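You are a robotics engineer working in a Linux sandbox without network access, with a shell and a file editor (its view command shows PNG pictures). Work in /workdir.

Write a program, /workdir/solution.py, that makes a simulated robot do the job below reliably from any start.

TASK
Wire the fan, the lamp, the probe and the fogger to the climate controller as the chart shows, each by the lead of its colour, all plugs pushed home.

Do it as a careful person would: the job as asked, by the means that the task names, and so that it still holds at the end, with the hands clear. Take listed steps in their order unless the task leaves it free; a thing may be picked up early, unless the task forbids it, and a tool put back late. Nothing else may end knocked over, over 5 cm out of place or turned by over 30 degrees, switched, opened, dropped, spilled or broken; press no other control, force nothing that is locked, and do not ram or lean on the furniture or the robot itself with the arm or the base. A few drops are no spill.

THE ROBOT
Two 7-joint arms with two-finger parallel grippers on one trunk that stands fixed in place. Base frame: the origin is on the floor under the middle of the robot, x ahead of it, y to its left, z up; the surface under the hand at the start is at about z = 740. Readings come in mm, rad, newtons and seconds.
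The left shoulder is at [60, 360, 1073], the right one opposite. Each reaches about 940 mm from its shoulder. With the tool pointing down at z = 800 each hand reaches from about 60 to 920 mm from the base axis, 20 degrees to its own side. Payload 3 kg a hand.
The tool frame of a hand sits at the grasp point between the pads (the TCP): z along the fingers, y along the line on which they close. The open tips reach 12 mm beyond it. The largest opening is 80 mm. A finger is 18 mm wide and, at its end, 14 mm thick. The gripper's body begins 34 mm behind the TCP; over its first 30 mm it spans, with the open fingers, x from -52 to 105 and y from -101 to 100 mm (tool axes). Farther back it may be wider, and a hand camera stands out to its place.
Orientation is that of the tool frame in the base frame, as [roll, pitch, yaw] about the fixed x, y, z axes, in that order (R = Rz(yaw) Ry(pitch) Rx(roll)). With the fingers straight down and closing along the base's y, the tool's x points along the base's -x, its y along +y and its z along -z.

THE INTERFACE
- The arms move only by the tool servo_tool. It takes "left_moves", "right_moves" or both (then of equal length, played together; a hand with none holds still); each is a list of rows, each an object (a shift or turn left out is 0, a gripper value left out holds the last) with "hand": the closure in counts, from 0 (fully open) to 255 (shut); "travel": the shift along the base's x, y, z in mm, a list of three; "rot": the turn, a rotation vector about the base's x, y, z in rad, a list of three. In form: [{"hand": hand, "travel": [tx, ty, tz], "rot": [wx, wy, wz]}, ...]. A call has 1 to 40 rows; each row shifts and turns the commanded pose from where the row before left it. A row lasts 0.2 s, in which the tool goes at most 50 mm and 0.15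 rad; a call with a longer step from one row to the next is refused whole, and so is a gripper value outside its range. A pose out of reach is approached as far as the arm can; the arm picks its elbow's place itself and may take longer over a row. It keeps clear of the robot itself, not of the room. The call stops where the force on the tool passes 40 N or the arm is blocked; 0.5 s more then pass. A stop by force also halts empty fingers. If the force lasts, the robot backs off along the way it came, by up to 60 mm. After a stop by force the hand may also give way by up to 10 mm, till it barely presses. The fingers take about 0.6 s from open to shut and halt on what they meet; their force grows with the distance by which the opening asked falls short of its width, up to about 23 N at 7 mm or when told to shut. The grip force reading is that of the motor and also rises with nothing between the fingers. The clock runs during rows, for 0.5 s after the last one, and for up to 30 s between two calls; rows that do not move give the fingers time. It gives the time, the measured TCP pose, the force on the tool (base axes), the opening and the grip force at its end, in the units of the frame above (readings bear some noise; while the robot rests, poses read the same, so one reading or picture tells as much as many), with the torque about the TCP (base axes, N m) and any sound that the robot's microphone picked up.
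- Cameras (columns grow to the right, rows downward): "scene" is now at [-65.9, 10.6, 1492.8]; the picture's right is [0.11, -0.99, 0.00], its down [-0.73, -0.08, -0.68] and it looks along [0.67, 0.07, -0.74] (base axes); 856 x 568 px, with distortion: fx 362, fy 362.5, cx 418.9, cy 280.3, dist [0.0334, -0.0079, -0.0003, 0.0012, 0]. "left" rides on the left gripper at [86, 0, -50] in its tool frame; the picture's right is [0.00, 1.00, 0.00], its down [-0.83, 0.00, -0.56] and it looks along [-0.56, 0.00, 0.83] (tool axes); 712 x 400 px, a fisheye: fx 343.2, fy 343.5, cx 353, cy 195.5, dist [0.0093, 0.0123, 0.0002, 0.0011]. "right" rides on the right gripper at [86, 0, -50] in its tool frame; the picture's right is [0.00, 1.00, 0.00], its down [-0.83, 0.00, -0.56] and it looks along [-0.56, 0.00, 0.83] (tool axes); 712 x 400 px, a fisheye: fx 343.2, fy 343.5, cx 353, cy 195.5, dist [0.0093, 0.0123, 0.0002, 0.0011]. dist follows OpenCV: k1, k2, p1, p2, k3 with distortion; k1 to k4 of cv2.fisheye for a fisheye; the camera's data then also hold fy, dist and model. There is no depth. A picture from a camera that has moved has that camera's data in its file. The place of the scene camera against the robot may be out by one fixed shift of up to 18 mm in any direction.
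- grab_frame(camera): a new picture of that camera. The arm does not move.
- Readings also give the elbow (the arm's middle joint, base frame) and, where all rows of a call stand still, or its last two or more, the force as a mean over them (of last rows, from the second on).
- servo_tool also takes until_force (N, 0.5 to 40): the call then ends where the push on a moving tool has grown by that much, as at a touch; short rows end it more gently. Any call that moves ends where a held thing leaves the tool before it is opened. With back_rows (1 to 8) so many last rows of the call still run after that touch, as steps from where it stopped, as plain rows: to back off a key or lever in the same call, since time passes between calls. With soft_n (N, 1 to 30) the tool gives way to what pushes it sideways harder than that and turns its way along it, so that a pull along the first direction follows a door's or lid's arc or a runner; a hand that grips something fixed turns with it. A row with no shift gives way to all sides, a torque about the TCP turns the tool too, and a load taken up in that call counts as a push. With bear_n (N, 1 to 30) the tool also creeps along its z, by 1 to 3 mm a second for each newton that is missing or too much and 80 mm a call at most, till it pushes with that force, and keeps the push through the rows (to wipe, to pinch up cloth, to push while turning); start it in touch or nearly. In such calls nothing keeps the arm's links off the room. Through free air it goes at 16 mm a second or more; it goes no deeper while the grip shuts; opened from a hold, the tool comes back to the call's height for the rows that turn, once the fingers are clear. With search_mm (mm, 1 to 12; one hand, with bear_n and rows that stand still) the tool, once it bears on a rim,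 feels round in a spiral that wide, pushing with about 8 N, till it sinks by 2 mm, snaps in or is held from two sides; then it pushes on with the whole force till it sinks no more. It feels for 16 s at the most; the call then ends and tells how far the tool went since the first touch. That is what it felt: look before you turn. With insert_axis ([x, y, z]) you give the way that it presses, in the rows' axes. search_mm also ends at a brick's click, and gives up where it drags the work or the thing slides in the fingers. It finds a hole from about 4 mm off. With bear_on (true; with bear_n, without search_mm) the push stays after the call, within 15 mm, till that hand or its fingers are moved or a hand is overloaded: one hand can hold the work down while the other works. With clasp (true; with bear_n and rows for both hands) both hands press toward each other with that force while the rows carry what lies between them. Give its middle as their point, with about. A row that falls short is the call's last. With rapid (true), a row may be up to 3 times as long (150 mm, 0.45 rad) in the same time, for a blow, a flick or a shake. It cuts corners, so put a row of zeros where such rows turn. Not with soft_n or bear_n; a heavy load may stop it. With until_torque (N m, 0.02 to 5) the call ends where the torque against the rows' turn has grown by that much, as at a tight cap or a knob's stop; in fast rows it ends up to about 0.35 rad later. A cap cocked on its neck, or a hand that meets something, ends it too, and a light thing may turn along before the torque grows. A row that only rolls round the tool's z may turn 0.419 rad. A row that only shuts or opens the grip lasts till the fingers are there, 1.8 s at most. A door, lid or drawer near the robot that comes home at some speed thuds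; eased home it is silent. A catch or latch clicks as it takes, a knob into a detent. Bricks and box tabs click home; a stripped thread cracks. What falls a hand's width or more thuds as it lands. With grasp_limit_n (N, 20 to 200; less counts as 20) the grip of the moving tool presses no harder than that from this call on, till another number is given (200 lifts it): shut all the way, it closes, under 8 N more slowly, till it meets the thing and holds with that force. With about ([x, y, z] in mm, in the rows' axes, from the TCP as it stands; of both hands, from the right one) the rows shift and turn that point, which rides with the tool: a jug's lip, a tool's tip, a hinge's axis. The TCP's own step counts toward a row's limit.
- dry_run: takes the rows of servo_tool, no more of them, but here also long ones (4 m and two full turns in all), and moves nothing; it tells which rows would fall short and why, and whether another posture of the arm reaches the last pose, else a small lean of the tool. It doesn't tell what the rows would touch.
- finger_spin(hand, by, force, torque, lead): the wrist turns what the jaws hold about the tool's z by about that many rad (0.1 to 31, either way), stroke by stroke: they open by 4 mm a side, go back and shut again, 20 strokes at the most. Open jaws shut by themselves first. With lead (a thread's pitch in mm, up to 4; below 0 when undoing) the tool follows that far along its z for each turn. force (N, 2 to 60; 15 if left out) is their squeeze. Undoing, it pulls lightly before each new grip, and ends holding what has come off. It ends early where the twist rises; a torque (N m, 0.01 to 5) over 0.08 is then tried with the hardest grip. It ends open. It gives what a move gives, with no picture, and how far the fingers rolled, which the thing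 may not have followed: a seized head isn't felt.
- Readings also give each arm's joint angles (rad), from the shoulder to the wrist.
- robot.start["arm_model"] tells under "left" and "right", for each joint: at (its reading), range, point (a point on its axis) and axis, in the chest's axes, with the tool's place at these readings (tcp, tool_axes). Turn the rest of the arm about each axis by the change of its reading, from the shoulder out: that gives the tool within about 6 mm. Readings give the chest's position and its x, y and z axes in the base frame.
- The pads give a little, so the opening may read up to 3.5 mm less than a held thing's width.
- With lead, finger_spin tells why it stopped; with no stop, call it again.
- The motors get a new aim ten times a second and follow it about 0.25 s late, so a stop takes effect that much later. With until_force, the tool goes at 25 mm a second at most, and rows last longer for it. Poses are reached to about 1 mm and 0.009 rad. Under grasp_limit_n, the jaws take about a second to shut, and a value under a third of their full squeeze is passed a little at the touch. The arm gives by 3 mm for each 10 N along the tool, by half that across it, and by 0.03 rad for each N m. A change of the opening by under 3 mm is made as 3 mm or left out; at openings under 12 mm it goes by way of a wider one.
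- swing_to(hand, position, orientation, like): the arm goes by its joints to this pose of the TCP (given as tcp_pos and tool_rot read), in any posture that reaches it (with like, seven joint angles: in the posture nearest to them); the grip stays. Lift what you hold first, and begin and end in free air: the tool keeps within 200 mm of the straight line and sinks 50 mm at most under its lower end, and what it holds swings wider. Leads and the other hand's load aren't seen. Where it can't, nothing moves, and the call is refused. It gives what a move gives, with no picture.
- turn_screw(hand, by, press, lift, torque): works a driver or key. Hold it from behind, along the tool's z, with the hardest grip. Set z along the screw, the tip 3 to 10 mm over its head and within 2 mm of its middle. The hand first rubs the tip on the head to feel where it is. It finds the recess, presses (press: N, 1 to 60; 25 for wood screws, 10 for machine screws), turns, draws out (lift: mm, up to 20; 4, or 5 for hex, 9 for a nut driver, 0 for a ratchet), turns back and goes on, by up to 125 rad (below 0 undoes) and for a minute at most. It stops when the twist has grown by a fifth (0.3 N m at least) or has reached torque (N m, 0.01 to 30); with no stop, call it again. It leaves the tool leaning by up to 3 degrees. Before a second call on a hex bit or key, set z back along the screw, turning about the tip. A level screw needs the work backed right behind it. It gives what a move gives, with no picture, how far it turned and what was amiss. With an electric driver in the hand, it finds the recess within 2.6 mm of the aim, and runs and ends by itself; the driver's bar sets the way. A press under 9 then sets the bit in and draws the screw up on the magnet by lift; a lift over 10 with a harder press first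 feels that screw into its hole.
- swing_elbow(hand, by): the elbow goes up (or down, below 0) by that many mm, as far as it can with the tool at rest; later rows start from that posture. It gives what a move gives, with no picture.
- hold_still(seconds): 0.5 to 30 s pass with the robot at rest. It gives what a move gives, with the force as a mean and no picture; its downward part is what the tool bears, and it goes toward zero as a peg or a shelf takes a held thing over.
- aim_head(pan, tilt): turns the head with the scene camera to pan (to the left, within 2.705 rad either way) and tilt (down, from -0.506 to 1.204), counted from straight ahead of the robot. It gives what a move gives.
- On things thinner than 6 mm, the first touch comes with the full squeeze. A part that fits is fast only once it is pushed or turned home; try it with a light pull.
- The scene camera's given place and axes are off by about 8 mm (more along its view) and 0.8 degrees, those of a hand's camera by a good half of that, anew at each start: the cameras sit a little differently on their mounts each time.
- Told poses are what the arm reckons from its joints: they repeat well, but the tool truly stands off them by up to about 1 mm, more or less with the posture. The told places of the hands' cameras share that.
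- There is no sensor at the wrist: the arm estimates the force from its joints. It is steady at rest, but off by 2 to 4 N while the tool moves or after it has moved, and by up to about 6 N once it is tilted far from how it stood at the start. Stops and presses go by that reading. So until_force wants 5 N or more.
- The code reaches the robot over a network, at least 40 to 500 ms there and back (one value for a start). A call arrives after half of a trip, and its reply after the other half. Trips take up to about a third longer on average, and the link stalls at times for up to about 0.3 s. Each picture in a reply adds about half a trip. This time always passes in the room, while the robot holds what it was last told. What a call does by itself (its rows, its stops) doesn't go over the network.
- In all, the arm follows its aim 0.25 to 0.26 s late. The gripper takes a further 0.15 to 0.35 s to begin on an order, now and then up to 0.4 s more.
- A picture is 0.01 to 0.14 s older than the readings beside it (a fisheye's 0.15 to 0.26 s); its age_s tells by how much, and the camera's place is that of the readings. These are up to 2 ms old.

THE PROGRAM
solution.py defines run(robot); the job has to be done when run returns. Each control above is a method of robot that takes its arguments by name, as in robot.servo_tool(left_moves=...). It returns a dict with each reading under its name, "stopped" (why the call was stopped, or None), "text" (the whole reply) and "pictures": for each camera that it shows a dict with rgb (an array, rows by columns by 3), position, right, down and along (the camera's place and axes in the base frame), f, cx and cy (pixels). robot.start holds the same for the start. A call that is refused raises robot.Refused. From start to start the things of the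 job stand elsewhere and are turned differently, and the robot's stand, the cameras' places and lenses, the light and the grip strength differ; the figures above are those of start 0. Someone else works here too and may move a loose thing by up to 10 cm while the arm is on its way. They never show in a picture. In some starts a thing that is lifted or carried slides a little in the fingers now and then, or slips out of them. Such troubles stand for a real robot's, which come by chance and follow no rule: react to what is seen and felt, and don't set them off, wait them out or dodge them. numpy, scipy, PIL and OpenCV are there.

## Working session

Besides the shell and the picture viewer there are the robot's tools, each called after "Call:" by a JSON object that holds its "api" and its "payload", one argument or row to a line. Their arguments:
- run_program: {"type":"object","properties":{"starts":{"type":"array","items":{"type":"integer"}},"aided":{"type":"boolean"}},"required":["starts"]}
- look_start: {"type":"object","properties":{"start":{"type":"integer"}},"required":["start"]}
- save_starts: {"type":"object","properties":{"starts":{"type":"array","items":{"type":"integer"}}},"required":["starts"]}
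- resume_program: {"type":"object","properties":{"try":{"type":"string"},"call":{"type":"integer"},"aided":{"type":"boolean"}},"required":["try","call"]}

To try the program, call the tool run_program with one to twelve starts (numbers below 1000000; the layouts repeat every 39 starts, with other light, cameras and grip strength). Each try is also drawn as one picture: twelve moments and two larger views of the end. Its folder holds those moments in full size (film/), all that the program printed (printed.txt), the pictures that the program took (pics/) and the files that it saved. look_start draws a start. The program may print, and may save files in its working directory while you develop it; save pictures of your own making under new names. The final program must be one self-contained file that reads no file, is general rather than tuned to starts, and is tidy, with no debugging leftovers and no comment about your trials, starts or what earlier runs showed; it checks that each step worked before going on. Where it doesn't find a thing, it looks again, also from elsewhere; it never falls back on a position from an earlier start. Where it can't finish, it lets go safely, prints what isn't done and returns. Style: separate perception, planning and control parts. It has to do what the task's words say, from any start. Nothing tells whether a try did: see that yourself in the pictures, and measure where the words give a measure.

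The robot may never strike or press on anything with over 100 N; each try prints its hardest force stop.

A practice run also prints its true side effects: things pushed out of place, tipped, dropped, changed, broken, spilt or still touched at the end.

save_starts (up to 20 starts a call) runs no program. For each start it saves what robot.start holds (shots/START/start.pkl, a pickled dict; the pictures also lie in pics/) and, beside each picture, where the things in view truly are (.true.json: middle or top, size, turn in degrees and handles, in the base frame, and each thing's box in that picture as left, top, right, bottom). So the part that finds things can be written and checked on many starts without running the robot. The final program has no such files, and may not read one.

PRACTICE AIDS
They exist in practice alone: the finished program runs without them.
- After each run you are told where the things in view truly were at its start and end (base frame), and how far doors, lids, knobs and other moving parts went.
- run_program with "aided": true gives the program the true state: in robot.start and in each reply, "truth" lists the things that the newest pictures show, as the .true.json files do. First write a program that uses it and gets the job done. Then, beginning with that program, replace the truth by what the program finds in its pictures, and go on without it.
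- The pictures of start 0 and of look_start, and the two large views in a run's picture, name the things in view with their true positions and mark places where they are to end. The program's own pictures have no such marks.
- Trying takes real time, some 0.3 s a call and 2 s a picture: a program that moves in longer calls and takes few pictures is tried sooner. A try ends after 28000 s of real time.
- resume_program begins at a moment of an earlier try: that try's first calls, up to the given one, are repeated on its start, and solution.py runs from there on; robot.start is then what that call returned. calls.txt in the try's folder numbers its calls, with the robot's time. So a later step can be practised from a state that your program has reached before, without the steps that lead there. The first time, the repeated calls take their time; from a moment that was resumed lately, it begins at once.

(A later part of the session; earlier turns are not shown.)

Call:
{"api": "run_program", "payload": {
  "starts": [4]
}}

```text
start 4: the program ran to its end; ended at 41 s after 16 calls; force stops 0; side effects: none; picture: runs/016_start4/film.png
truly, at the start (base frame, mm): blue lead middle [470.0, -189.0, 743.0]; blue plug middle [593.0, -142.0, 747.0], turned -96.0 degrees; blue plug middle [580.0, -261.0, 747.0], turned -96.0 degrees; yellow lead middle [569.0, -38.0, 743.0]; yellow plug middle [642.0, 72.0, 747.0], turned -61.0 degrees; yellow plug middle [701.0, -33.0, 747.0], turned -61.0 degrees; green lead middle [537.0, 258.0, 743.0]; green plug middle [671.0, 256.0, 747.0], turned -117.0 degrees; green plug middle [616.0, 149.0, 747.0], turned -117.0 degrees; red lead middle [656.0, -90.0, 746.0]; red plug middle [793.0, -77.0, 747.0],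 turned -116.0 degrees; red plug middle [740.0, -185.0, 747.0], turned -116.0 degrees
truly, at the end (base frame, mm): blue lead middle [470.0, -189.0, 743.0]; blue plug middle [593.0, -142.0, 747.0], turned -96.0 degrees; blue plug middle [580.0, -261.0, 747.0], turned -96.0 degrees; yellow lead middle [569.0, -38.0, 743.0]; yellow plug middle [642.0, 72.0, 747.0], turned -61.0 degrees; yellow plug middle [701.0, -33.0, 747.0], turned -61.0 degrees; green lead middle [537.0, 258.0, 743.0]; green plug middle [671.0, 256.0, 747.0], turned -117.0 degrees; green plug middle [616.0, 149.0, 747.0], turned -117.0 degrees; red lead middle [656.0, -90.0, 746.0]; red plug middle [793.0, -77.0, 747.0], turned -116.0 degrees; red plug middle [740.0, -185.0, 747.0], turned -116.0 degrees
(450, 500, 1040, 0, -15) [  66.  377. 1399.] [ -6. -13. -11. 135.  -7.  72. -14.] ik [-19. -13.   1. 135.  -5.  72. -16.]
(450, 450, 1030, -45, 0) [   9.  382. 1395.] [  2. -23. -14. 149.  -7.  54. -52.] ik [-13. -23.  -0. 149.  -0.  54. -58.]
(460, 400, 1020, -90, 0) [  16.  395. 1395.] [ 12. -23. -18. 149.  -8.  52. -89.] ik [ -5. -22.  -0. 149.  -0.  52. -96.]
(465, 350, 1000, -110, 0) [  37.  394. 1397.] [  19.  -20.  -17.  150.   -8.   49. -103.] ik [   2.  -19.   -0.  151.   -0.   49. -109.]
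(470, 290, 990, -130, 0) [  56.  387. 1398.] [  25.  -17.  -16.  149.   -6.   47. -116.] ik [  10.  -16.   -0.  149.   -0.   47. -120.]
(470, 290, 820, -130, 0) [ 191.  320. 1369.] [  25.   10.  -14.  153.    8.   17. -127.] ik [  10.   10.   -0.  153.    0.   17. -120.]
(470, 290, 990, -90, 0) [  54.  385. 1399.] [ 24. -17. -14. 149.  -6.  47. -76.] ik [ 10. -16.  -0. 149.  -0.  47. -80.]
(585, 240, 1040, 0, -15) [ 185.  327. 1373.] [ 21.   9.  -9. 110.   5.  76.  10.] ik [ 11.   9.   1. 110.   3.  76.  11.]
(450, 500, 1040, 0, -15) [  63.  396. 1398.] [  9. -14. -26. 135. -10.  73. -11.] ik [-19. -13.   1. 135.  -5.  72. -16.]
(585, 240, 1040, 0, -15) [ 184.  326. 1373.] [ 22.   9. -10. 110.   4.  76.  10.] ik [ 11.   9.   1. 110.   3.  76.  11.]
(470, 290, 990, -130, 0) [  55.  391. 1398.] [  27.  -17.  -18.  149.   -7.   47. -115.] ik [  10.  -16.   -0.  149.   -0.   47. -120.]
(660, 420, 990, -90, 0) [ 220.  345. 1357.] [  18.   16.  -25.  112.    8.   54. -101.] ik [ -6.  14.  -0. 112.   0.  53. -96.]
(460, 420, 760, -90, 0) [ 253.  347. 1336.] [   8.   22.  -11.  151.   29.    9. -120.] ik [ -8.  21.  -0. 152.   0.   7. -99.]
(460, 420, 990, -90, 0) [  33.  411. 1394.] [ 19. -20. -28. 151. -13.  48. -88.] ik [ -8. -18.  -0. 151.  -0.  47. -98.]
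(585, 240, 1040, 0, -15) [ 185.  325. 1373.] [ 23.   9. -12. 110.   5.  77.   9.] ik [ 11.   9.   1. 110.   3.  76.  11.]
```

View /workdir/runs/015_start4/film.png

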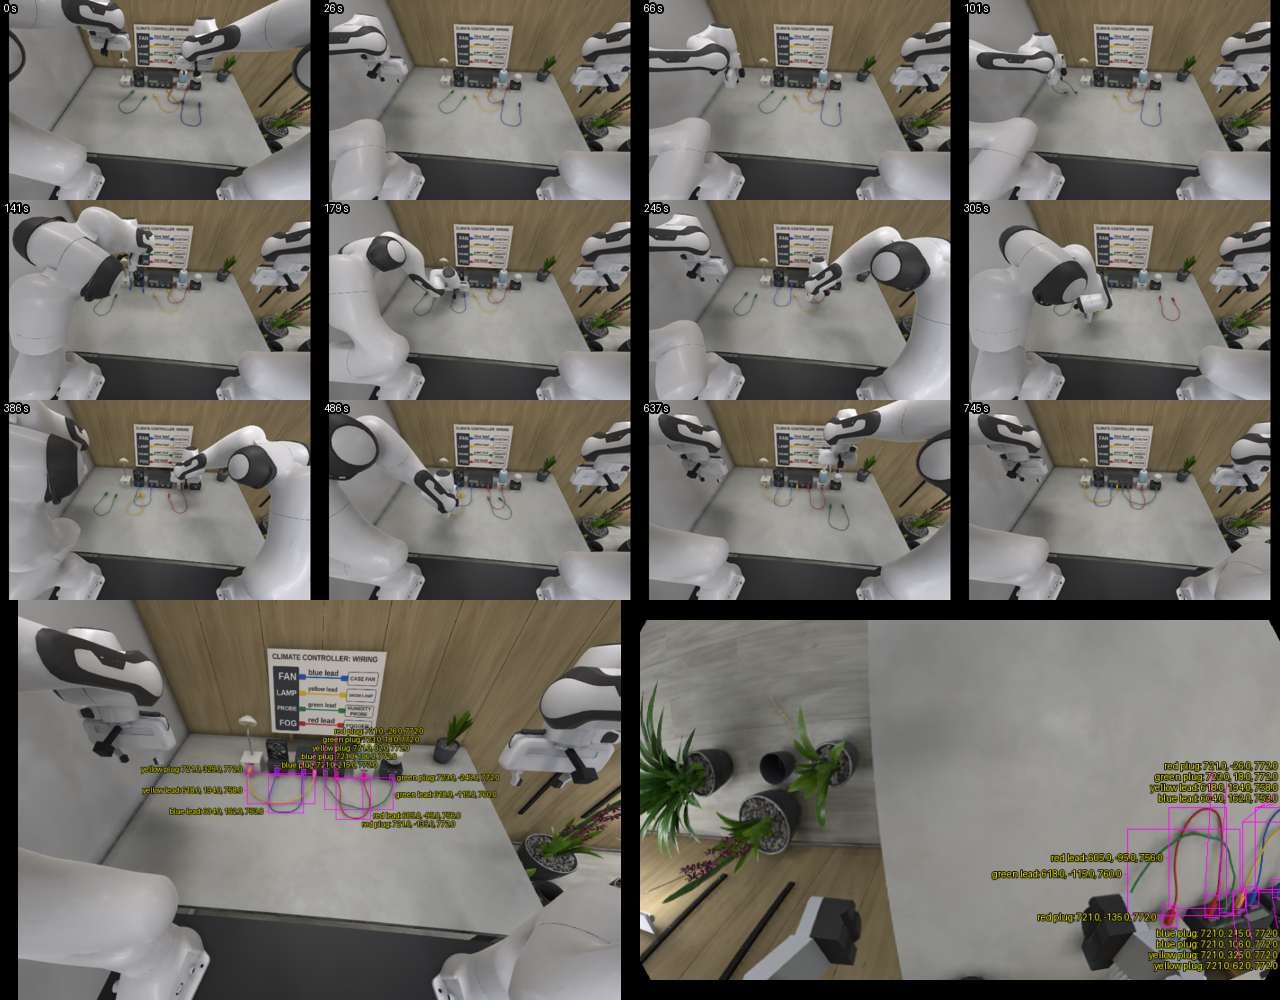

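```bash
cd /workdir && wc -l src/*.py dev/*.py && cat build.sh && cat src/a_base.py src/b_view.py
```

```text
  126 src/a_base.py
  326 src/b_view.py
  312 src/c_leads.py
   58 src/d_kin.py
  308 src/e_plan.py
  119 src/f_arm.py
  232 src/g_job.py
   12 dev/cam_test.py
   48 dev/carry_test.py
   29 dev/dbg.py
   11 dev/elbow_test.py
   25 dev/exp_head.py
   63 dev/hooks.py
   32 dev/lib.py
   11 dev/m.py
    9 dev/maps.py
    9 dev/mont.py
   33 dev/off.py
   24 dev/survey_test.py
   22 dev/t1.py
   29 dev/t2.py
   12 dev/t3.py
   20 dev/t4.py
   19 dev/t5.py
    9 dev/t6.py
   13 dev/t7.py
    7 dev/t8.py
 1918 total
#!/bin/sh
cd /workdir
if [ "$1" = final ]; then cat src/*.py > solution.py; else cat src/*.py dev/dbg.py dev/hooks.py > solution.py; fi
python -m py_compile solution.py && rm -rf __pycache__
"""Wire the fan, lamp, probe and fogger to the climate controller as the chart shows.

The hand cameras find the sockets and read their labels and the chart. The
leads are then wired one by one, always the uppermost first; a lead that is in
the way or out of reach is carried elsewhere by its cord.

Lengths are in mm and angles in rad. Once the sockets are found, all poses are
in the bench frame: its origin is on the table under the middle of the
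controller's front, x points into the devices, y along their row and z up.
"""
import itertools
from collections import Counter
from dataclasses import dataclass, field

import cv2
import numpy as np
from scipy import ndimage
from scipy.optimize import least_squares, linear_sum_assignment
from scipy.spatial import ConvexHull, KDTree
from scipy.spatial.transform import Rotation

HANDS = ("left", "right")
SIDE = {"left": 1.0, "right": -1.0}
PORTS = ("FAN", "LAMP", "PROBE", "FOG")
HUES = {"red": 2.0, "yellow": 46.0, "green": 138.0, "blue": 220.0}
LEAST_SATURATION = {"red": 0.3, "yellow": 0.3, "green": 0.17, "blue": 0.27}
COLOURS = tuple(HUES)
TABLE_Z = 740.0

# The parts.
SOCKET_HEIGHT = 32.0
RING_RADIUS = 8.0
BODY_HALF = np.array([14.0, 7.0, 7.0])
BODY_ROUNDING = 1.5
BOOT_END = 24.0
PIN_LENGTH = 14.0
CORD_RADIUS = 2.25
CORD_LENGTH = 400.0

# The gripper.
FULL_OPENING = 80.0
FINGER_THICKNESS = 14.0
FINGER_HALF_WIDTH = 9.0
FINGER_REACH = 12.3

UP = np.array([0.0, 0.0, 1.0])


class Trouble(Exception):
    """A step did not work; the job goes on with a fresh look."""


# --------------------------------------------------------------------------
# Geometry
# --------------------------------------------------------------------------

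def turn(axis, angle):
    return Rotation.from_euler(axis, angle).as_matrix()


def rotation_vector(matrix):
    return Rotation.from_matrix(matrix).as_rotvec()


def wrap(angle):
    return (angle + np.pi) % (2 * np.pi) - np.pi


def direction(heading):
    return np.stack([np.cos(heading), np.sin(heading)], axis=-1)


def bearing(vector):
    return np.arctan2(vector[1], vector[0])


def distances(points, others):
    """From each point to the nearest of the others."""
    return KDTree(others).query(points)[0] if len(others) and len(points) else np.full(len(points), np.inf)


def within_hull(points, corners, margin):
    sides = ConvexHull(corners).equations
    return (points @ sides[:, :2].T + sides[:, 2]).max(axis=1) < margin


@dataclass
class Pose:
    pos: np.ndarray
    rot: np.ndarray

    def __post_init__(self):
        self.pos = np.asarray(self.pos, float)

    def __matmul__(self, other):
        return Pose(self.apply(other.pos), self.rot @ other.rot)

    def apply(self, points):
        return np.asarray(points, float) @ self.rot.T + self.pos

    def inverse(self):
        return Pose(-self.pos @ self.rot, self.rot.T)

    def shifted(self, shift):
        return Pose(self.pos + shift, self.rot)

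    def gap(self, other):
        """Distance and angle to another pose."""
        return (np.linalg.norm(other.pos - self.pos),
                np.linalg.norm(rotation_vector(other.rot @ self.rot.T)))

    @property
    def heading(self):
        return bearing(self.rot[:, 0])


def tool_pose(pos, heading=0.0, tilt=0.0):
    """Fingers down, tipped toward the heading by tilt, with the camera behind."""
    return Pose(pos, turn("z", heading) @ turn("y", -tilt) @ np.diag([-1.0, 1.0, -1.0]))


def patch_points(centre, heading, along, across):
    """A grid of points in the plane around a centre, turned to a heading."""
    a, b = np.meshgrid(along, across)
    return centre + a.reshape(-1, 1) * direction(heading) + b.reshape(-1, 1) * direction(heading + np.pi / 2)


# --------------------------------------------------------------------------
# Perception: cameras and colours
# --------------------------------------------------------------------------

class View:
    """A hand camera's fisheye picture and the pose that it was taken from."""

    def __init__(self, hand, picture, tool, opening):
        self.hand, self.tool, self.opening, self.rgb = hand, tool, opening, picture["rgb"]
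        axes = np.array([picture["right"], picture["down"], picture["along"]]).T
        self.told = Pose(picture["position"], Rotation.from_matrix(axes).as_matrix())
        self.pose, self.gripper = self.told, tool
        self.focal = np.array([picture["f"], picture["fy"]])
        self.centre = np.array([picture["cx"], picture["cy"]])
        self.distortion = np.asarray(picture["dist"], float)
        self.balanced = white_balance(self.rgb)

    def place(self, bench, mount):
        """Put the view into the bench frame, corrected for how the camera sits on its mount."""
        self.pose, self.gripper = bench.inverse() @ self.told @ mount, bench.inverse() @ self.tool
        return self

    def project(self, points):
        local = (np.asarray(points, float) - self.pose.pos) @ self.pose.rot
        radius = np.hypot(local[..., 0], local[..., 1]) + 1e-9
        angle = np.arctan2(radius, local[..., 2])
        bent = angle * np.polyval(np.r_[self.distortion[::-1], 1.0], angle ** 2)
        return local[..., :2] * (bent / radius)[..., None] * self.focal + self.centre

    def scale(self, points):
        """Pixels per mm at these points."""
        return self.focal[0] / np.linalg.norm(points - self.pose.pos, axis=-1)

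    def sees(self, points):
        """Whether points fall inside the picture, and not behind the gripper."""
        rows, columns = self.rgb.shape[:2]
        free = np.zeros((rows, columns), np.uint8)
        cv2.circle(free, tuple(self.centre.astype(int)), int(1.06 * self.focal[0]), 1, -1)
        for corners in finger_blocks(self.opening):
            outline = cv2.convexHull(self.project(self.gripper.apply(corners)).astype(np.int32))
            cv2.fillConvexPoly(free, outline, 0)
            cv2.polylines(free, [outline], True, 0, 9)
        free[[0, 1, -2, -1]] = free[:, [0, 1, -2, -1]] = 0
        pixel = np.clip(self.project(points), 0, [columns - 1, rows - 1]).astype(int)
        return free[pixel[..., 1], pixel[..., 0]] > 0

    def sample(self, points):
        return self.sample_pixels(self.project(points))

    def sample_pixels(self, pixel):
        pixel = pixel.astype(np.float32)
        return cv2.remap(self.balanced, pixel[..., 0], pixel[..., 1], cv2.INTER_LINEAR)

    def brightness(self, points):
        return self.sample(points).mean(axis=-1)


def finger_blocks(opening):
    """The corners of blocks that enclose the fingers and the palm, in the tool frame."""
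    profiles = ([(0, 12.5), (12, 12.5), (0, -9), (15, -9)], [(5, -9), (15, -9), (16, -36), (30, -36)])
    for side in (-1, 1):
        for profile in profiles:
            yield [(x, side * (opening / 2 + y), z) for y, z in profile for x in (-10, 10)]
        yield [(x, side * y, -35) for y in (60, 80, 101) for x in (-20, 0, 22)]


def white_balance(rgb):
    """The picture as floats, with its greyish parts made neutral."""
    image = rgb.astype(np.float32)
    pixels = image[::4, ::4].reshape(-1, 3)
    top, bottom = pixels.max(axis=1), pixels.min(axis=1)
    grey = pixels[(top > 50) & (top < 250) & (top - bottom < 0.25 * top)]
    if len(grey) < 50:
        return image
    return image / np.median(grey / grey.mean(axis=1, keepdims=True), axis=0).astype(np.float32)


def chroma(rgb):
    """Colour as a complex number: its angle is the hue, and grey is zero."""
    red, green, blue = rgb[..., 0], rgb[..., 1], rgb[..., 2]
    return red - (green + blue) / 2 + 1j * (green - blue) * np.sqrt(0.75)


def colour_labels(rgb):
    """The index of each pixel's lead colour, or -1."""
    tint = chroma(rgb)
    saturation, hue = np.abs(tint) / np.maximum(rgb.max(axis=-1), 50.0), np.angle(tint)
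    labels = np.full(tint.shape, -1, np.int8)
    for index, colour in enumerate(COLOURS):
        near = np.abs(wrap(hue - np.radians(HUES[colour]))) < np.radians(21)
        labels[near & (saturation > LEAST_SATURATION[colour])] = index
    return labels


def upright_grid(x, ys, zs):
    """Points of an upright plane, in rows and columns."""
    y, z = np.meshgrid(ys, zs)
    return np.stack([np.full_like(y, x), y, z], axis=-1)


# --------------------------------------------------------------------------
# Perception: sockets, labels and the chart
# --------------------------------------------------------------------------

@dataclass(eq=False)
class Socket:
    pos: np.ndarray
    on_controller: bool
    port: str = ""

    def seat(self):
        """The pose of a plug's body when it is home."""
        return Pose(self.pos - [BODY_HALF[0], 0, 0], np.eye(3))

    def __str__(self):
        return f"the {'controller' if self.on_controller else 'device'} socket {self.port}"


def find_rings(view, x, ys, zs):
    """Dark holes in light rings on the upright plane at x, as (contrast, point)."""
    grid = upright_grid(x, ys, zs)
    grey = cv2.GaussianBlur(view.brightness(grid), (0, 0), 0.6)

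    def around(radius):
        offsets = radius * direction(np.arange(12) * np.pi / 6)
        return np.array([ndimage.shift(grey, offset, order=1) for offset in offsets])

    ring = np.concatenate([around(5.0), around(6.2)])
    low, high = ring.min(axis=0), ring.max(axis=0)
    contrast = (low - grey - 0.5 * (high - low)) / (ring.mean(axis=0) + 20)
    peaks = (contrast == ndimage.maximum_filter(contrast, 15)) & (contrast > 0.06)
    return [(contrast[row, column], grid[row, column]) for row, column in np.argwhere(peaks)]


def ring_pixel(view, point):
    """The exact pixel of a ring's middle: where its brightness gradients meet."""
    span = np.arange(-11, 11.01, 0.25)
    offsets = np.stack(np.meshgrid(span, span), axis=-1)
    window = np.clip(RING_RADIUS + 2 - np.linalg.norm(offsets, axis=-1), 0, 1)
    for _ in range(4):
        grey = view.brightness(upright_grid(point[0], point[1] + span, point[2] + span))
        d_row, d_column = np.gradient(cv2.GaussianBlur(grey, (0, 0), 2))
        normal = (np.stack([-d_row, d_column], axis=-1) * window[..., None]).reshape(-1, 2)
        shift = np.linalg.lstsq(normal, (normal * offsets.reshape(-1, 2)).sum(axis=1), rcond=None)[0]
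        point = point + np.r_[0.0, shift]
    return view.project(point)


def rings_over_table(view, table_z):
    """Rings anywhere ahead of the camera, placed at the height of a socket."""
    eye, height = view.pose.pos, table_z + SOCKET_HEIGHT
    found = []
    for x in eye[0] + np.arange(150, 520, 25):
        for contrast, point in find_rings(view, x, eye[1] + np.arange(-380.0, 380), height + np.arange(-18.0, 19)):
            found.append((contrast, eye + (point - eye) * (height - eye[2]) / (point[2] - eye[2])))
    rings = []
    for _, point in sorted(found, key=lambda item: -item[0]):
        if all(np.linalg.norm(point - other) > 20 for other in rings):
            rings.append(point)
    return np.array(rings).reshape(-1, 3)


def controller_frame(rings):
    """The bench frame from four evenly spaced rings in a line, or None."""
    best, frame = 2.5, None
    for four in itertools.combinations(rings[np.argsort(rings[:, 1])], len(PORTS)):
        four = np.array(four)
        steps = np.diff(four[:, :2], axis=0)
        step = steps.mean(axis=0)
        unevenness = np.abs((steps - step) * [0.4, 1.0]).max()
        if 30 < step[1] < 60 and abs(step[0]) < 0.5 * step[1] and unevenness < best:
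            in_line = rings[np.abs((rings - four.mean(axis=0))[:, :2] @ [step[1], -step[0]]) < 25 * step[1]]
            slope = np.polyfit(in_line[:, 1], in_line[:, 0], 1)[0]
            best, frame = unevenness, Pose(four.mean(axis=0) - SOCKET_HEIGHT * UP, turn("z", -np.arctan(slope)))
    return frame


class Rig:
    """The bench frame, the sockets and the cameras' mounting errors, fitted to all sightings of rings."""

    def __init__(self):
        self.bench = Pose(np.zeros(3), np.eye(3))
        self.mounts = {hand: Pose(np.zeros(3), np.eye(3)) for hand in HANDS}
        self.points, self.sightings = [], []

    def place(self, view):
        return view.place(self.bench, self.mounts[view.hand])

    def add(self, view):
        """Take in the rings that a view shows along the row, and fit anew."""
        ys = np.arange(-330.0, 330) + self.place(view).pose.pos[1]
        rings = find_rings(view, 0.0, ys, SOCKET_HEIGHT + np.arange(-24.0, 25))
        if len(rings) < 2:
            return
        level = np.median([point[2] for _, point in rings])
        rings = np.array([point for _, point in rings if abs(point[2] - level) < 7
                          and -view.pose.pos[0] > 0.45 * np.linalg.norm(point - view.pose.pos)])
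        if len(rings) < 2:
            return
        seen = {}
        for point, y in zip(rings, self._aligned(rings[:, 1], view.pose.pos[1])):
            near = [i for i, known in enumerate(self.points) if abs(known[1] - y) < 15]
            if not near:
                self.points.append(np.array([0.0, y, SOCKET_HEIGHT]))
            seen.setdefault(near[0] if near else len(self.points) - 1, ring_pixel(view, point))
        self.sightings.append((view, list(seen), np.array(list(seen.values()))))
        self._fit()

    def _aligned(self, ys, eye):
        """Places along the row, shifted and stretched a little to match the known ones."""
        if not self.points:
            return ys
        known = np.array(self.points)[:, 1]
        tries = [eye + (ys - eye) * stretch + shift
                 for stretch in np.arange(0.92, 1.09, 0.01) for shift in range(-30, 31, 2)]
        return min(tries, key=lambda t: np.minimum(np.abs(t[:, None] - known).min(axis=1), 10).sum()
                   + 0.05 * np.abs(t - ys).sum())

    def _fit(self):
        def mounts_of(values):
            return {hand: Pose(v[:3], Rotation.from_rotvec(v[3:] / 500).as_matrix())
                    for hand, v in zip(HANDS, values[:12].reshape(2, 6))}

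        def residuals(values):
            mounts, points = mounts_of(values), values[12:].reshape(-1, 3)
            parts = [values[:12] / 10]
            for view, indices, pixels in self.sightings:
                parts.append((view.place(self.bench, mounts[view.hand]).project(points[indices]) - pixels).ravel())
            line = np.polyval(np.polyfit(points[:, 1], points[:, 0], 1), points[:, 1])
            parts += [(points[:, 0] - line) / 2, (points[:, 2] - points[:, 2].mean()) / 2]
            parts.append([points[:, 2].mean() - SOCKET_HEIGHT])
            return np.concatenate(parts)

        start = [np.r_[m.pos, rotation_vector(m.rot) * 500] for m in self.mounts.values()] + self.points
        values = least_squares(residuals, np.concatenate(start), loss="soft_l1", f_scale=0.6, max_nfev=40).x
        self.mounts, points = mounts_of(values), values[12:].reshape(-1, 3)
        slope, offset = np.polyfit(points[:, 1], points[:, 0], 1)
        change = Pose([offset, 0, 0], turn("z", -np.arctan(slope)))
        self.bench, self.points = self.bench @ change, list(change.inverse().apply(points))
        for view, _, _ in self.sightings:
            self.place(view)

    def sockets(self):
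        """The rings seen at least twice: the four in the middle are the controller's."""
        counts = np.bincount(sum((indices for _, indices, _ in self.sightings), []), minlength=len(self.points))
        points = sorted((p for p, n in zip(self.points, counts) if n >= 2), key=lambda p: abs(p[1]))
        return [Socket(point, index < len(PORTS)) for index, point in enumerate(points)]


def word_shape(ink):
    """A word's ink, cropped and brought to a standard size, and its width over its height."""
    rows, columns = np.nonzero(ink > 0.5)
    if len(rows) < 10:
        return np.zeros(12 * 48), 1.0
    crop = ink[rows.min():rows.max() + 1, columns.min():columns.max() + 1].astype(np.float32)
    shape = cv2.GaussianBlur(cv2.resize(crop, (48, 12), interpolation=cv2.INTER_AREA), (0, 0), 0.9).ravel()
    return (shape - shape.mean()) / (shape.std() * np.sqrt(shape.size) + 1e-6), crop.shape[1] / crop.shape[0]


def ink_of(grey):
    """How much each pixel differs from the ground, from 0 to 1, without marks that run off the patch."""
    ground = np.median(grey)
    ink = np.abs(grey - ground)
    ink = np.clip(ink / (np.percentile(ink, 96) + 1e-6), 0, 1)
    parts, _ = ndimage.label(ink > 0.5)
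    border = np.unique(np.r_[parts[0], parts[-1], parts[:, 0], parts[:, -1]])
    return ink * ~np.isin(parts, border[border > 0])


def read_ports(patches):
    """Which of four patches bears which port's name, or None if they are not plain to read."""
    models = []
    for port in PORTS:
        canvas = np.zeros((90, 320), np.uint8)
        cv2.putText(canvas, port, (10, 70), cv2.FONT_HERSHEY_SIMPLEX, 2.0, 255, 8)
        models.append(word_shape(canvas / 255.0))
    words = [word_shape(ink_of(patch)) for patch in patches]
    likeness = np.array([[shape @ model - 0.5 * abs(np.log(aspect / model_aspect))
                          for model, model_aspect in models] for shape, aspect in words])
    rows, columns = linear_sum_assignment(-likeness)
    return [PORTS[c] for c in columns] if likeness[rows, columns].mean() > 0.3 else None


def read_labels(sockets, views):
    """Name the sockets after the labels above them; tells whether that worked."""
    def patch(socket):
        grid = upright_grid(socket.pos[0], socket.pos[1] - np.arange(-22, 22, 0.25),
                            socket.pos[2] + np.arange(23.5, 9, -0.25))

        def sharpness(view):
            sight = socket.pos - view.pose.pos
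            return view.sees(grid).all() * sight[0] / (sight @ sight)
        return max(views, key=sharpness).brightness(grid)

    for on_controller in (True, False):
        group = [s for s in sockets if s.on_controller == on_controller]
        ports = read_ports([patch(s) for s in group]) if len(group) == len(PORTS) else None
        if ports is None:
            return False
        for socket, port in zip(group, ports):
            socket.port = port
    return True


def read_chart(view):
    """The colour of each port's lead: a bar on the chart with the port's name at its left end."""
    step = 0.5
    grid = upright_grid(150.0, np.arange(300, -300, -step), np.arange(470, 90, -step))
    rgb = view.sample(grid)
    labels = np.where(view.sees(grid), colour_labels(rgb), -1)
    patches = []
    for index in range(len(COLOURS)):
        _, _, boxes, _ = cv2.connectedComponentsWithStats((labels == index).astype(np.uint8))
        bars = [box for box in boxes[1:] if box[2] * step > 70 and box[2] > 4 * box[3]]
        if not bars:
            return None
        left, top, width, height, _ = max(bars, key=lambda box: box[2])
        middle, half = top + height // 2, int(0.13 * width)
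        patch = rgb[max(middle - half, 0):middle + half, max(left - int(0.58 * width), 0):left - 2]
        if patch.size == 0:
            return None
        patches.append(patch.mean(axis=-1))
    ports = read_ports(patches)
    return ports and dict(zip(ports, COLOURS))
```

```bash
cd /workdir && cat src/c_leads.py
```

```text
# --------------------------------------------------------------------------
# Perception: plugs and cords
# --------------------------------------------------------------------------

class TableMap:
    """The table from above at 1 mm a cell: which lead's colour shows where."""

    def __init__(self, views, low, high, sockets=()):
        self.low = np.array(low, float)
        x, y = np.meshgrid(np.arange(low[0], high[0]), np.arange(low[1], high[1]), indexing="ij")
        points = np.stack([x, y, np.full(x.shape, 3.0)], axis=-1)
        details = []
        for view in views:
            sight = view.pose.pos - points
            details.append(view.sees(points) * sight[..., 2] / (sight ** 2).sum(axis=-1))
        finest = np.max(details, axis=0)
        self.seen = finest > 0
        for socket in sockets:
            self.seen &= (x < 0) | (np.abs(y - socket.pos[1]) > 28)
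        self.labels = np.full(x.shape, -1, np.int8)
        for view, detail in zip(views, details):
            use = self.seen & (detail > 0.97 * finest) & (self.labels < 0)
            self.labels[use] = colour_labels(view.sample(points)[use])

    def at(self, layer, points, outside=0):
        cells = np.rint(np.asarray(points)[..., :2] - self.low).astype(int)
        inside = ((cells >= 0) & (cells < layer.shape)).all(axis=-1)
        cells = np.clip(cells, 0, np.array(layer.shape) - 1)
        return np.where(inside, layer[cells[..., 0], cells[..., 1]], outside)

    def mask(self, colour):
        return self.labels == COLOURS.index(colour)

    def cells(self, colour):
        """Where a colour shows in front of the devices, thinned out."""
        cells = np.argwhere(cv2.blur(self.mask(colour).astype(np.float32), (5, 5))[::2, ::2] > 0.4) * 2 + self.low
        return cells[cells[:, 0] < 0]


@dataclass(eq=False)
class Plug:
    """A plug's body; its x axis points along the pin."""
    pose: Pose
    socket: Socket = None

    @property
    def xy(self):
        return self.pose.pos[:2]

    @property
    def boot(self):
        return self.pose.apply([-BOOT_END, 0, 0])[:2]

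    @property
    def points(self):
        """Middle lines of cords that would cover as much table as the plug."""
        return np.concatenate([patch_points(self.xy, self.pose.heading, np.arange(-12, 13, 4), [-5, 5]),
                               patch_points(self.xy, self.pose.heading, [-22, -17, 18, 24], [0])])


@dataclass(eq=False)
class Lead:
    """What is seen of a lead.

    The cord runs from the first plug on, and to the second if it is whole.
    traces are other places where its colour shows; under names the leads that lie on it.
    """
    colour: str
    plugs: list
    cord: np.ndarray = field(default_factory=lambda: np.zeros((0, 2)))
    whole: bool = False
    traces: np.ndarray = field(default_factory=lambda: np.zeros((0, 2)))
    under: set = field(default_factory=set)

    @property
    def points(self):
        return np.concatenate([self.cord, self.traces, *(plug.points for plug in self.plugs)])

    @property
    def seated(self):
        return [plug for plug in self.plugs if plug.socket]

    @property
    def loose(self):
        return [plug for plug in self.plugs if plug.socket is None]

    @property
    def wired(self):
        return len(self.seated) == 2


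def lying(x, y, heading):
    return Pose([x, y, BODY_HALF[2]], turn("z", heading))


def body_outline(view, pose):
    """Points of a plug's body (in its frame) along its outline in a picture, and the outline's normals."""
    corners = np.array(list(itertools.product((-1, 1), repeat=3))) * (BODY_HALF - BODY_ROUNDING)
    pixels = view.project(pose.apply(corners))
    hull = cv2.convexHull(pixels.astype(np.float32), returnPoints=False).ravel()
    points, normals = [], []
    for a, b in zip(hull, np.roll(hull, -1)):
        edge = pixels[b] - pixels[a]
        length = np.linalg.norm(edge)
        normal = np.array([edge[1], -edge[0]]) / (length + 1e-9)
        normal *= np.sign(normal @ (pixels[a] - pixels.mean(axis=0)))
        count = int(length / view.scale(pose.pos) / 1.5)
        for t in (np.arange(count) + 0.5) / max(count, 1):
            points.append(corners[a] + t * (corners[b] - corners[a]))
            normals.append(normal)
    return np.array(points).reshape(-1, 3), np.array(normals).reshape(-1, 2)


def colour_edges(view, colour, pixels, normals, reach):
    """How far along each normal the colour ends, in pixels; nan where it does not."""
    offsets = np.arange(-reach - 3, reach + 3.1, 0.25)
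    rgb = view.sample_pixels(pixels[:, None] + offsets[:, None] * normals[:, None])
    own = colour_labels(rgb) == COLOURS.index(colour)
    strength = (chroma(rgb) * np.exp(-1j * np.radians(HUES[colour]))).real
    edges = np.full(len(pixels), np.nan)
    for i, (inside, profile) in enumerate(zip(own, strength)):
        ends = np.nonzero(inside[:-1] & ~inside[1:])[0]
        ends = ends[np.abs(offsets[ends]) <= reach]
        if len(ends):
            end = ends[np.argmin(np.abs(offsets[ends]))]
            first = max(end - 12, 0)
            first += np.argmax(profile[first:end + 1])
            below = np.nonzero(profile[first:end + 10] < profile[first] / 2)[0]
            if len(below):
                edges[i] = offsets[first + below[0]] - 0.125
    return edges


def fit_plug(view, colour, pose_of, values, spread, reach=5.0):
    """Fit a plug's body to the outline of its colour.

    pose_of turns the values into a pose; spread says how far they may stray.
    Returns the values and the share of the outline that agrees with them.
    """
    start = values = np.array(values, float)
    agreement = 0.0
    for span in (reach, 0.6 * reach, 2.0, 1.5):
        points, normals = body_outline(view, pose_of(values))
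        scale = view.scale(pose_of(values).pos)

        def outline(v):
            placed = pose_of(v).apply(points)
            return view.project(placed) + normals * (BODY_ROUNDING * view.scale(placed))[:, None]

        if len(points) < 10:
            return start, 0.0
        guess = outline(values)
        offsets = colour_edges(view, colour, guess, normals, max(span * scale, 1.5))
        found = ~np.isnan(offsets)
        if found.sum() < 8:
            return start, 0.0

        def misfit(v):
            return (((outline(v) - guess) * normals).sum(axis=1) - offsets)[found]

        values = least_squares(lambda v: np.r_[misfit(v), (v - start) / spread], values,
                               loss="soft_l1", f_scale=0.5, x_scale=spread, max_nfev=15).x
        agreement = (np.abs(misfit(values)) < 0.6 + 0.4 * scale).sum() / len(points)
    return values, agreement


def fit_lying_plug(view, colour, pose):
    values, agreement = fit_plug(view, colour, lambda v: lying(*v), [*pose.pos[:2], pose.heading], [8, 8, 0.4])
    return lying(*values), agreement


def plug_guesses(table, colour):
    """Places and headings at which the colour is shaped like a plug with its cord, best first."""
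    own = table.mask(colour).astype(np.float32)
    shown = np.where(table.labels >= 0, np.maximum(own, 0.5), 0.0)
    thick = cv2.blur(own, (11, 11))
    peaks = np.argwhere((thick > 0.62) & (thick >= ndimage.maximum_filter(thick, 9)))
    headings = np.radians(np.arange(0, 360, 8))
    parts = [(1.0, shown, np.arange(-12, 13, 3), np.arange(-5, 6, 2.5)),
             (0.5, shown, np.arange(-32, -16, 2), [-1, 0, 1]),
             (-0.5, own, np.arange(20, 29, 2), np.arange(-6, 7, 2)),
             (-0.4, own, np.arange(-30, -19, 2), [-9, -7, 7, 9]),
             (-0.5, own, np.arange(-12, 13, 3), [-12, 12])]
    shapes = [(weight, layer, np.array([patch_points(0.0, h, along, across) for h in headings]))
              for weight, layer, along, across in parts]
    shifts = patch_points(0.0, 0.0, np.arange(-10, 11, 2), np.arange(-10, 11, 2))
    tried, guesses = [], []
    for peak in peaks[np.argsort(-thick[tuple(peaks.T)])] + table.low:
        if len(tried) < 12 and all(np.linalg.norm(peak - other) > 10 for other in tried):
            tried.append(peak)
            centres = peak + shifts
            score = sum(weight * table.at(layer, centres[:, None, None] + shape).mean(axis=-1)
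                        for weight, layer, shape in shapes)
            place, heading = np.unravel_index(score.argmax(), score.shape)
            guesses.append((score.max(), lying(*centres[place], headings[heading])))
    return [pose for score, pose in sorted(guesses, key=lambda guess: -guess[0]) if score > 0.75]


def nearest_view(views, pose):
    """The view that shows a plug's body largest and unhidden, or None."""
    corners = pose.apply(np.array(list(itertools.product((-1, 1), repeat=3))) * BODY_HALF)
    return max((view for view in views if view.sees(corners).all()), default=None,
               key=lambda view: view.scale(pose.pos))


def seated_plug(views, colour, socket):
    """The plug of this colour in a socket, or None."""
    view = nearest_view(views, socket.seat())
    if view is None:
        return None
    top = socket.seat().apply([np.c_[patch_points(0.0, 0.0, np.arange(-11, 12, 2), [-3, 0, 3]), np.full(36, 7.0)]])
    if (colour_labels(view.sample(top)) == COLOURS.index(colour)).mean() < 0.45:
        return None
    shift, agreement = fit_plug(view, colour, socket.seat().shifted, np.zeros(3), [8.0, 2.0, 0.3])
    return Plug(socket.seat().shifted(shift), socket) if agreement > 0.4 and abs(shift[1]) < 4 else None


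def loose_plugs(table, views, colour, seated):
    plugs = []
    for guess in plug_guesses(table, colour):
        view = nearest_view(views, guess)
        if view is None or any(np.linalg.norm(view.project(guess.pos) - view.project(plug.pose.pos))
                               < 14 * view.scale(guess.pos) for plug in seated):
            continue
        pose, agreement = fit_lying_plug(view, colour, guess)
        if agreement > 0.35 and all(np.linalg.norm(pose.pos[:2] - plug.xy) > 12 for _, plug in plugs):
            plugs.append((agreement, Plug(pose)))
    return [plug for _, plug in sorted(plugs, key=lambda item: -item[0])][:2 - len(seated)]


def lying_plug_near(view, colour, pose):
    """A plug's exact pose from a close view, or None if none lies near the pose."""
    table = TableMap([view], pose.pos[:2] - 60, pose.pos[:2] + 60)
    fits = [fit_lying_plug(view, colour, guess) for guess in [pose] + plug_guesses(table, colour)[:2]]
    found, agreement = max(fits, key=lambda fit: fit[1])
    distance, angle = found.gap(pose)
    return found if agreement > 0.5 and distance < 10 and angle < 0.5 else None


def trace_cord(table, colour, plug, goal=None, length=1.2 * CORD_LENGTH):
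    """Follow a cord from a plug's boot, under other cords and through crossings.

    Returns its middle line in steps of 2 mm, and whether it came to the goal.
    """
    own = cv2.GaussianBlur(table.mask(colour).astype(np.float32), (0, 0), 1.3)
    gain = np.maximum(np.minimum(6 * own, 2.0 + 0.8 * own) - 1.5,
                      np.where(table.labels >= 0, -0.2, np.where(table.seen, -1.5, -0.5)))
    stride, bends = np.array([2.0, 4.0, 6.0, 8.0]), np.radians(np.arange(-40, 41, 5))
    starts = patch_points(plug.boot, plug.pose.heading, [0], [-3, 0, 3])
    paths, headings, scores = starts[:, None], np.full(3, plug.pose.heading + np.pi), np.zeros(3)
    best = (0.0, paths[1], False)
    for step in range(int(length / 8)):
        headings = (headings[:, None] + bends).ravel()
        parent = np.repeat(np.arange(len(paths)), len(bends))
        points = paths[parent, -1][:, None] + direction(headings)[:, None] * stride[:, None]
        scores = scores[parent] + table.at(gain, points, -1.0).mean(axis=1) - 1.5 * np.tile(bends ** 2, len(paths))
        order = np.argsort(-scores)
        states = np.c_[points[:, -1] / 2.5, wrap(headings) / 0.25].round()[order]
        keep = order[np.sort(np.unique(states, axis=0, return_index=True)[1])[:150]]
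        paths = np.concatenate([paths[parent[keep]], points[keep]], axis=1)
        headings, scores = headings[keep], scores[keep]
        if goal is not None:
            there = np.nonzero(np.linalg.norm(paths[:, -1] - goal, axis=1) < 9)[0]
            if len(there) and step * 8 > 0.65 * CORD_LENGTH and scores[there[0]] > 0.3 * step:
                return paths[there[0]], True
        if scores[0] > best[0]:
            best = (scores[0], paths[0], False)
        elif scores[0] < best[0] - 10:
            break
    return best[1:]


def find_lead(table, views, colour, sockets):
    """The lead of a colour, which belongs in these sockets."""
    seated = [plug for socket in sockets if (plug := seated_plug(views, colour, socket))]
    lead = Lead(colour, (loose_plugs(table, views, colour, seated) if len(seated) < 2 else []) + seated)
    if lead.loose:
        goal = lead.plugs[1].boot if len(lead.loose) == 2 else None
        lead.cord, lead.whole = trace_cord(table, colour, lead.plugs[0], goal)
        if len(lead.loose) == 2 and not lead.whole:
            cord, whole = trace_cord(table, colour, lead.plugs[1], lead.plugs[0].boot)
            if whole or len(cord) > len(lead.cord):
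                lead.plugs, lead.cord, lead.whole = lead.plugs[::-1], cord, whole
        spines = [patch_points(plug.xy, plug.pose.heading, np.arange(-BOOT_END, 10, 2), [0]) for plug in lead.loose]
        shown = table.at(table.labels, np.concatenate([lead.cord, *spines]), -1)
        lead.under = {other for index, other in enumerate(COLOURS) if other != colour and (shown == index).sum() > 0}
    if not lead.whole:
        cells = table.cells(colour)
        lead.traces = cells[distances(cells, lead.points) > 16]
    return lead


def cord_shift(view, colour, stretch):
    """How far a stretch of cord lies off where it was seen before, or None if it is gone."""
    middle = stretch.mean(axis=0)
    table = TableMap([view], middle - 60, middle + 60)
    own = cv2.GaussianBlur(table.mask(colour).astype(np.float32), (0, 0), 1.5)
    shifts = np.arange(-10, 10.1, 0.5)[:, None] * direction(bearing(stretch[-1] - stretch[0]) + np.pi / 2)
    score = table.at(own, stretch + shifts[:, None]).mean(axis=1)
    return shifts[score.argmax()] if score.max() > 0.45 else None


def held_plug(view, colour, expected):
    """The pose in the tool frame of the plug between the fingers, or None."""
    def pose_of(values):
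        return view.gripper @ expected @ Pose(values[:3], turn("y", values[3]))

    fits = [fit_plug(view, colour, pose_of, [0, 0, drop, 0], [6.0, 3.0, 4.0, 0.2], reach=4.0) for drop in (0, -4)]
    values, agreement = max(fits, key=lambda fit: fit[1])
    return view.gripper.inverse() @ pose_of(values) if agreement > 0.55 else None
```

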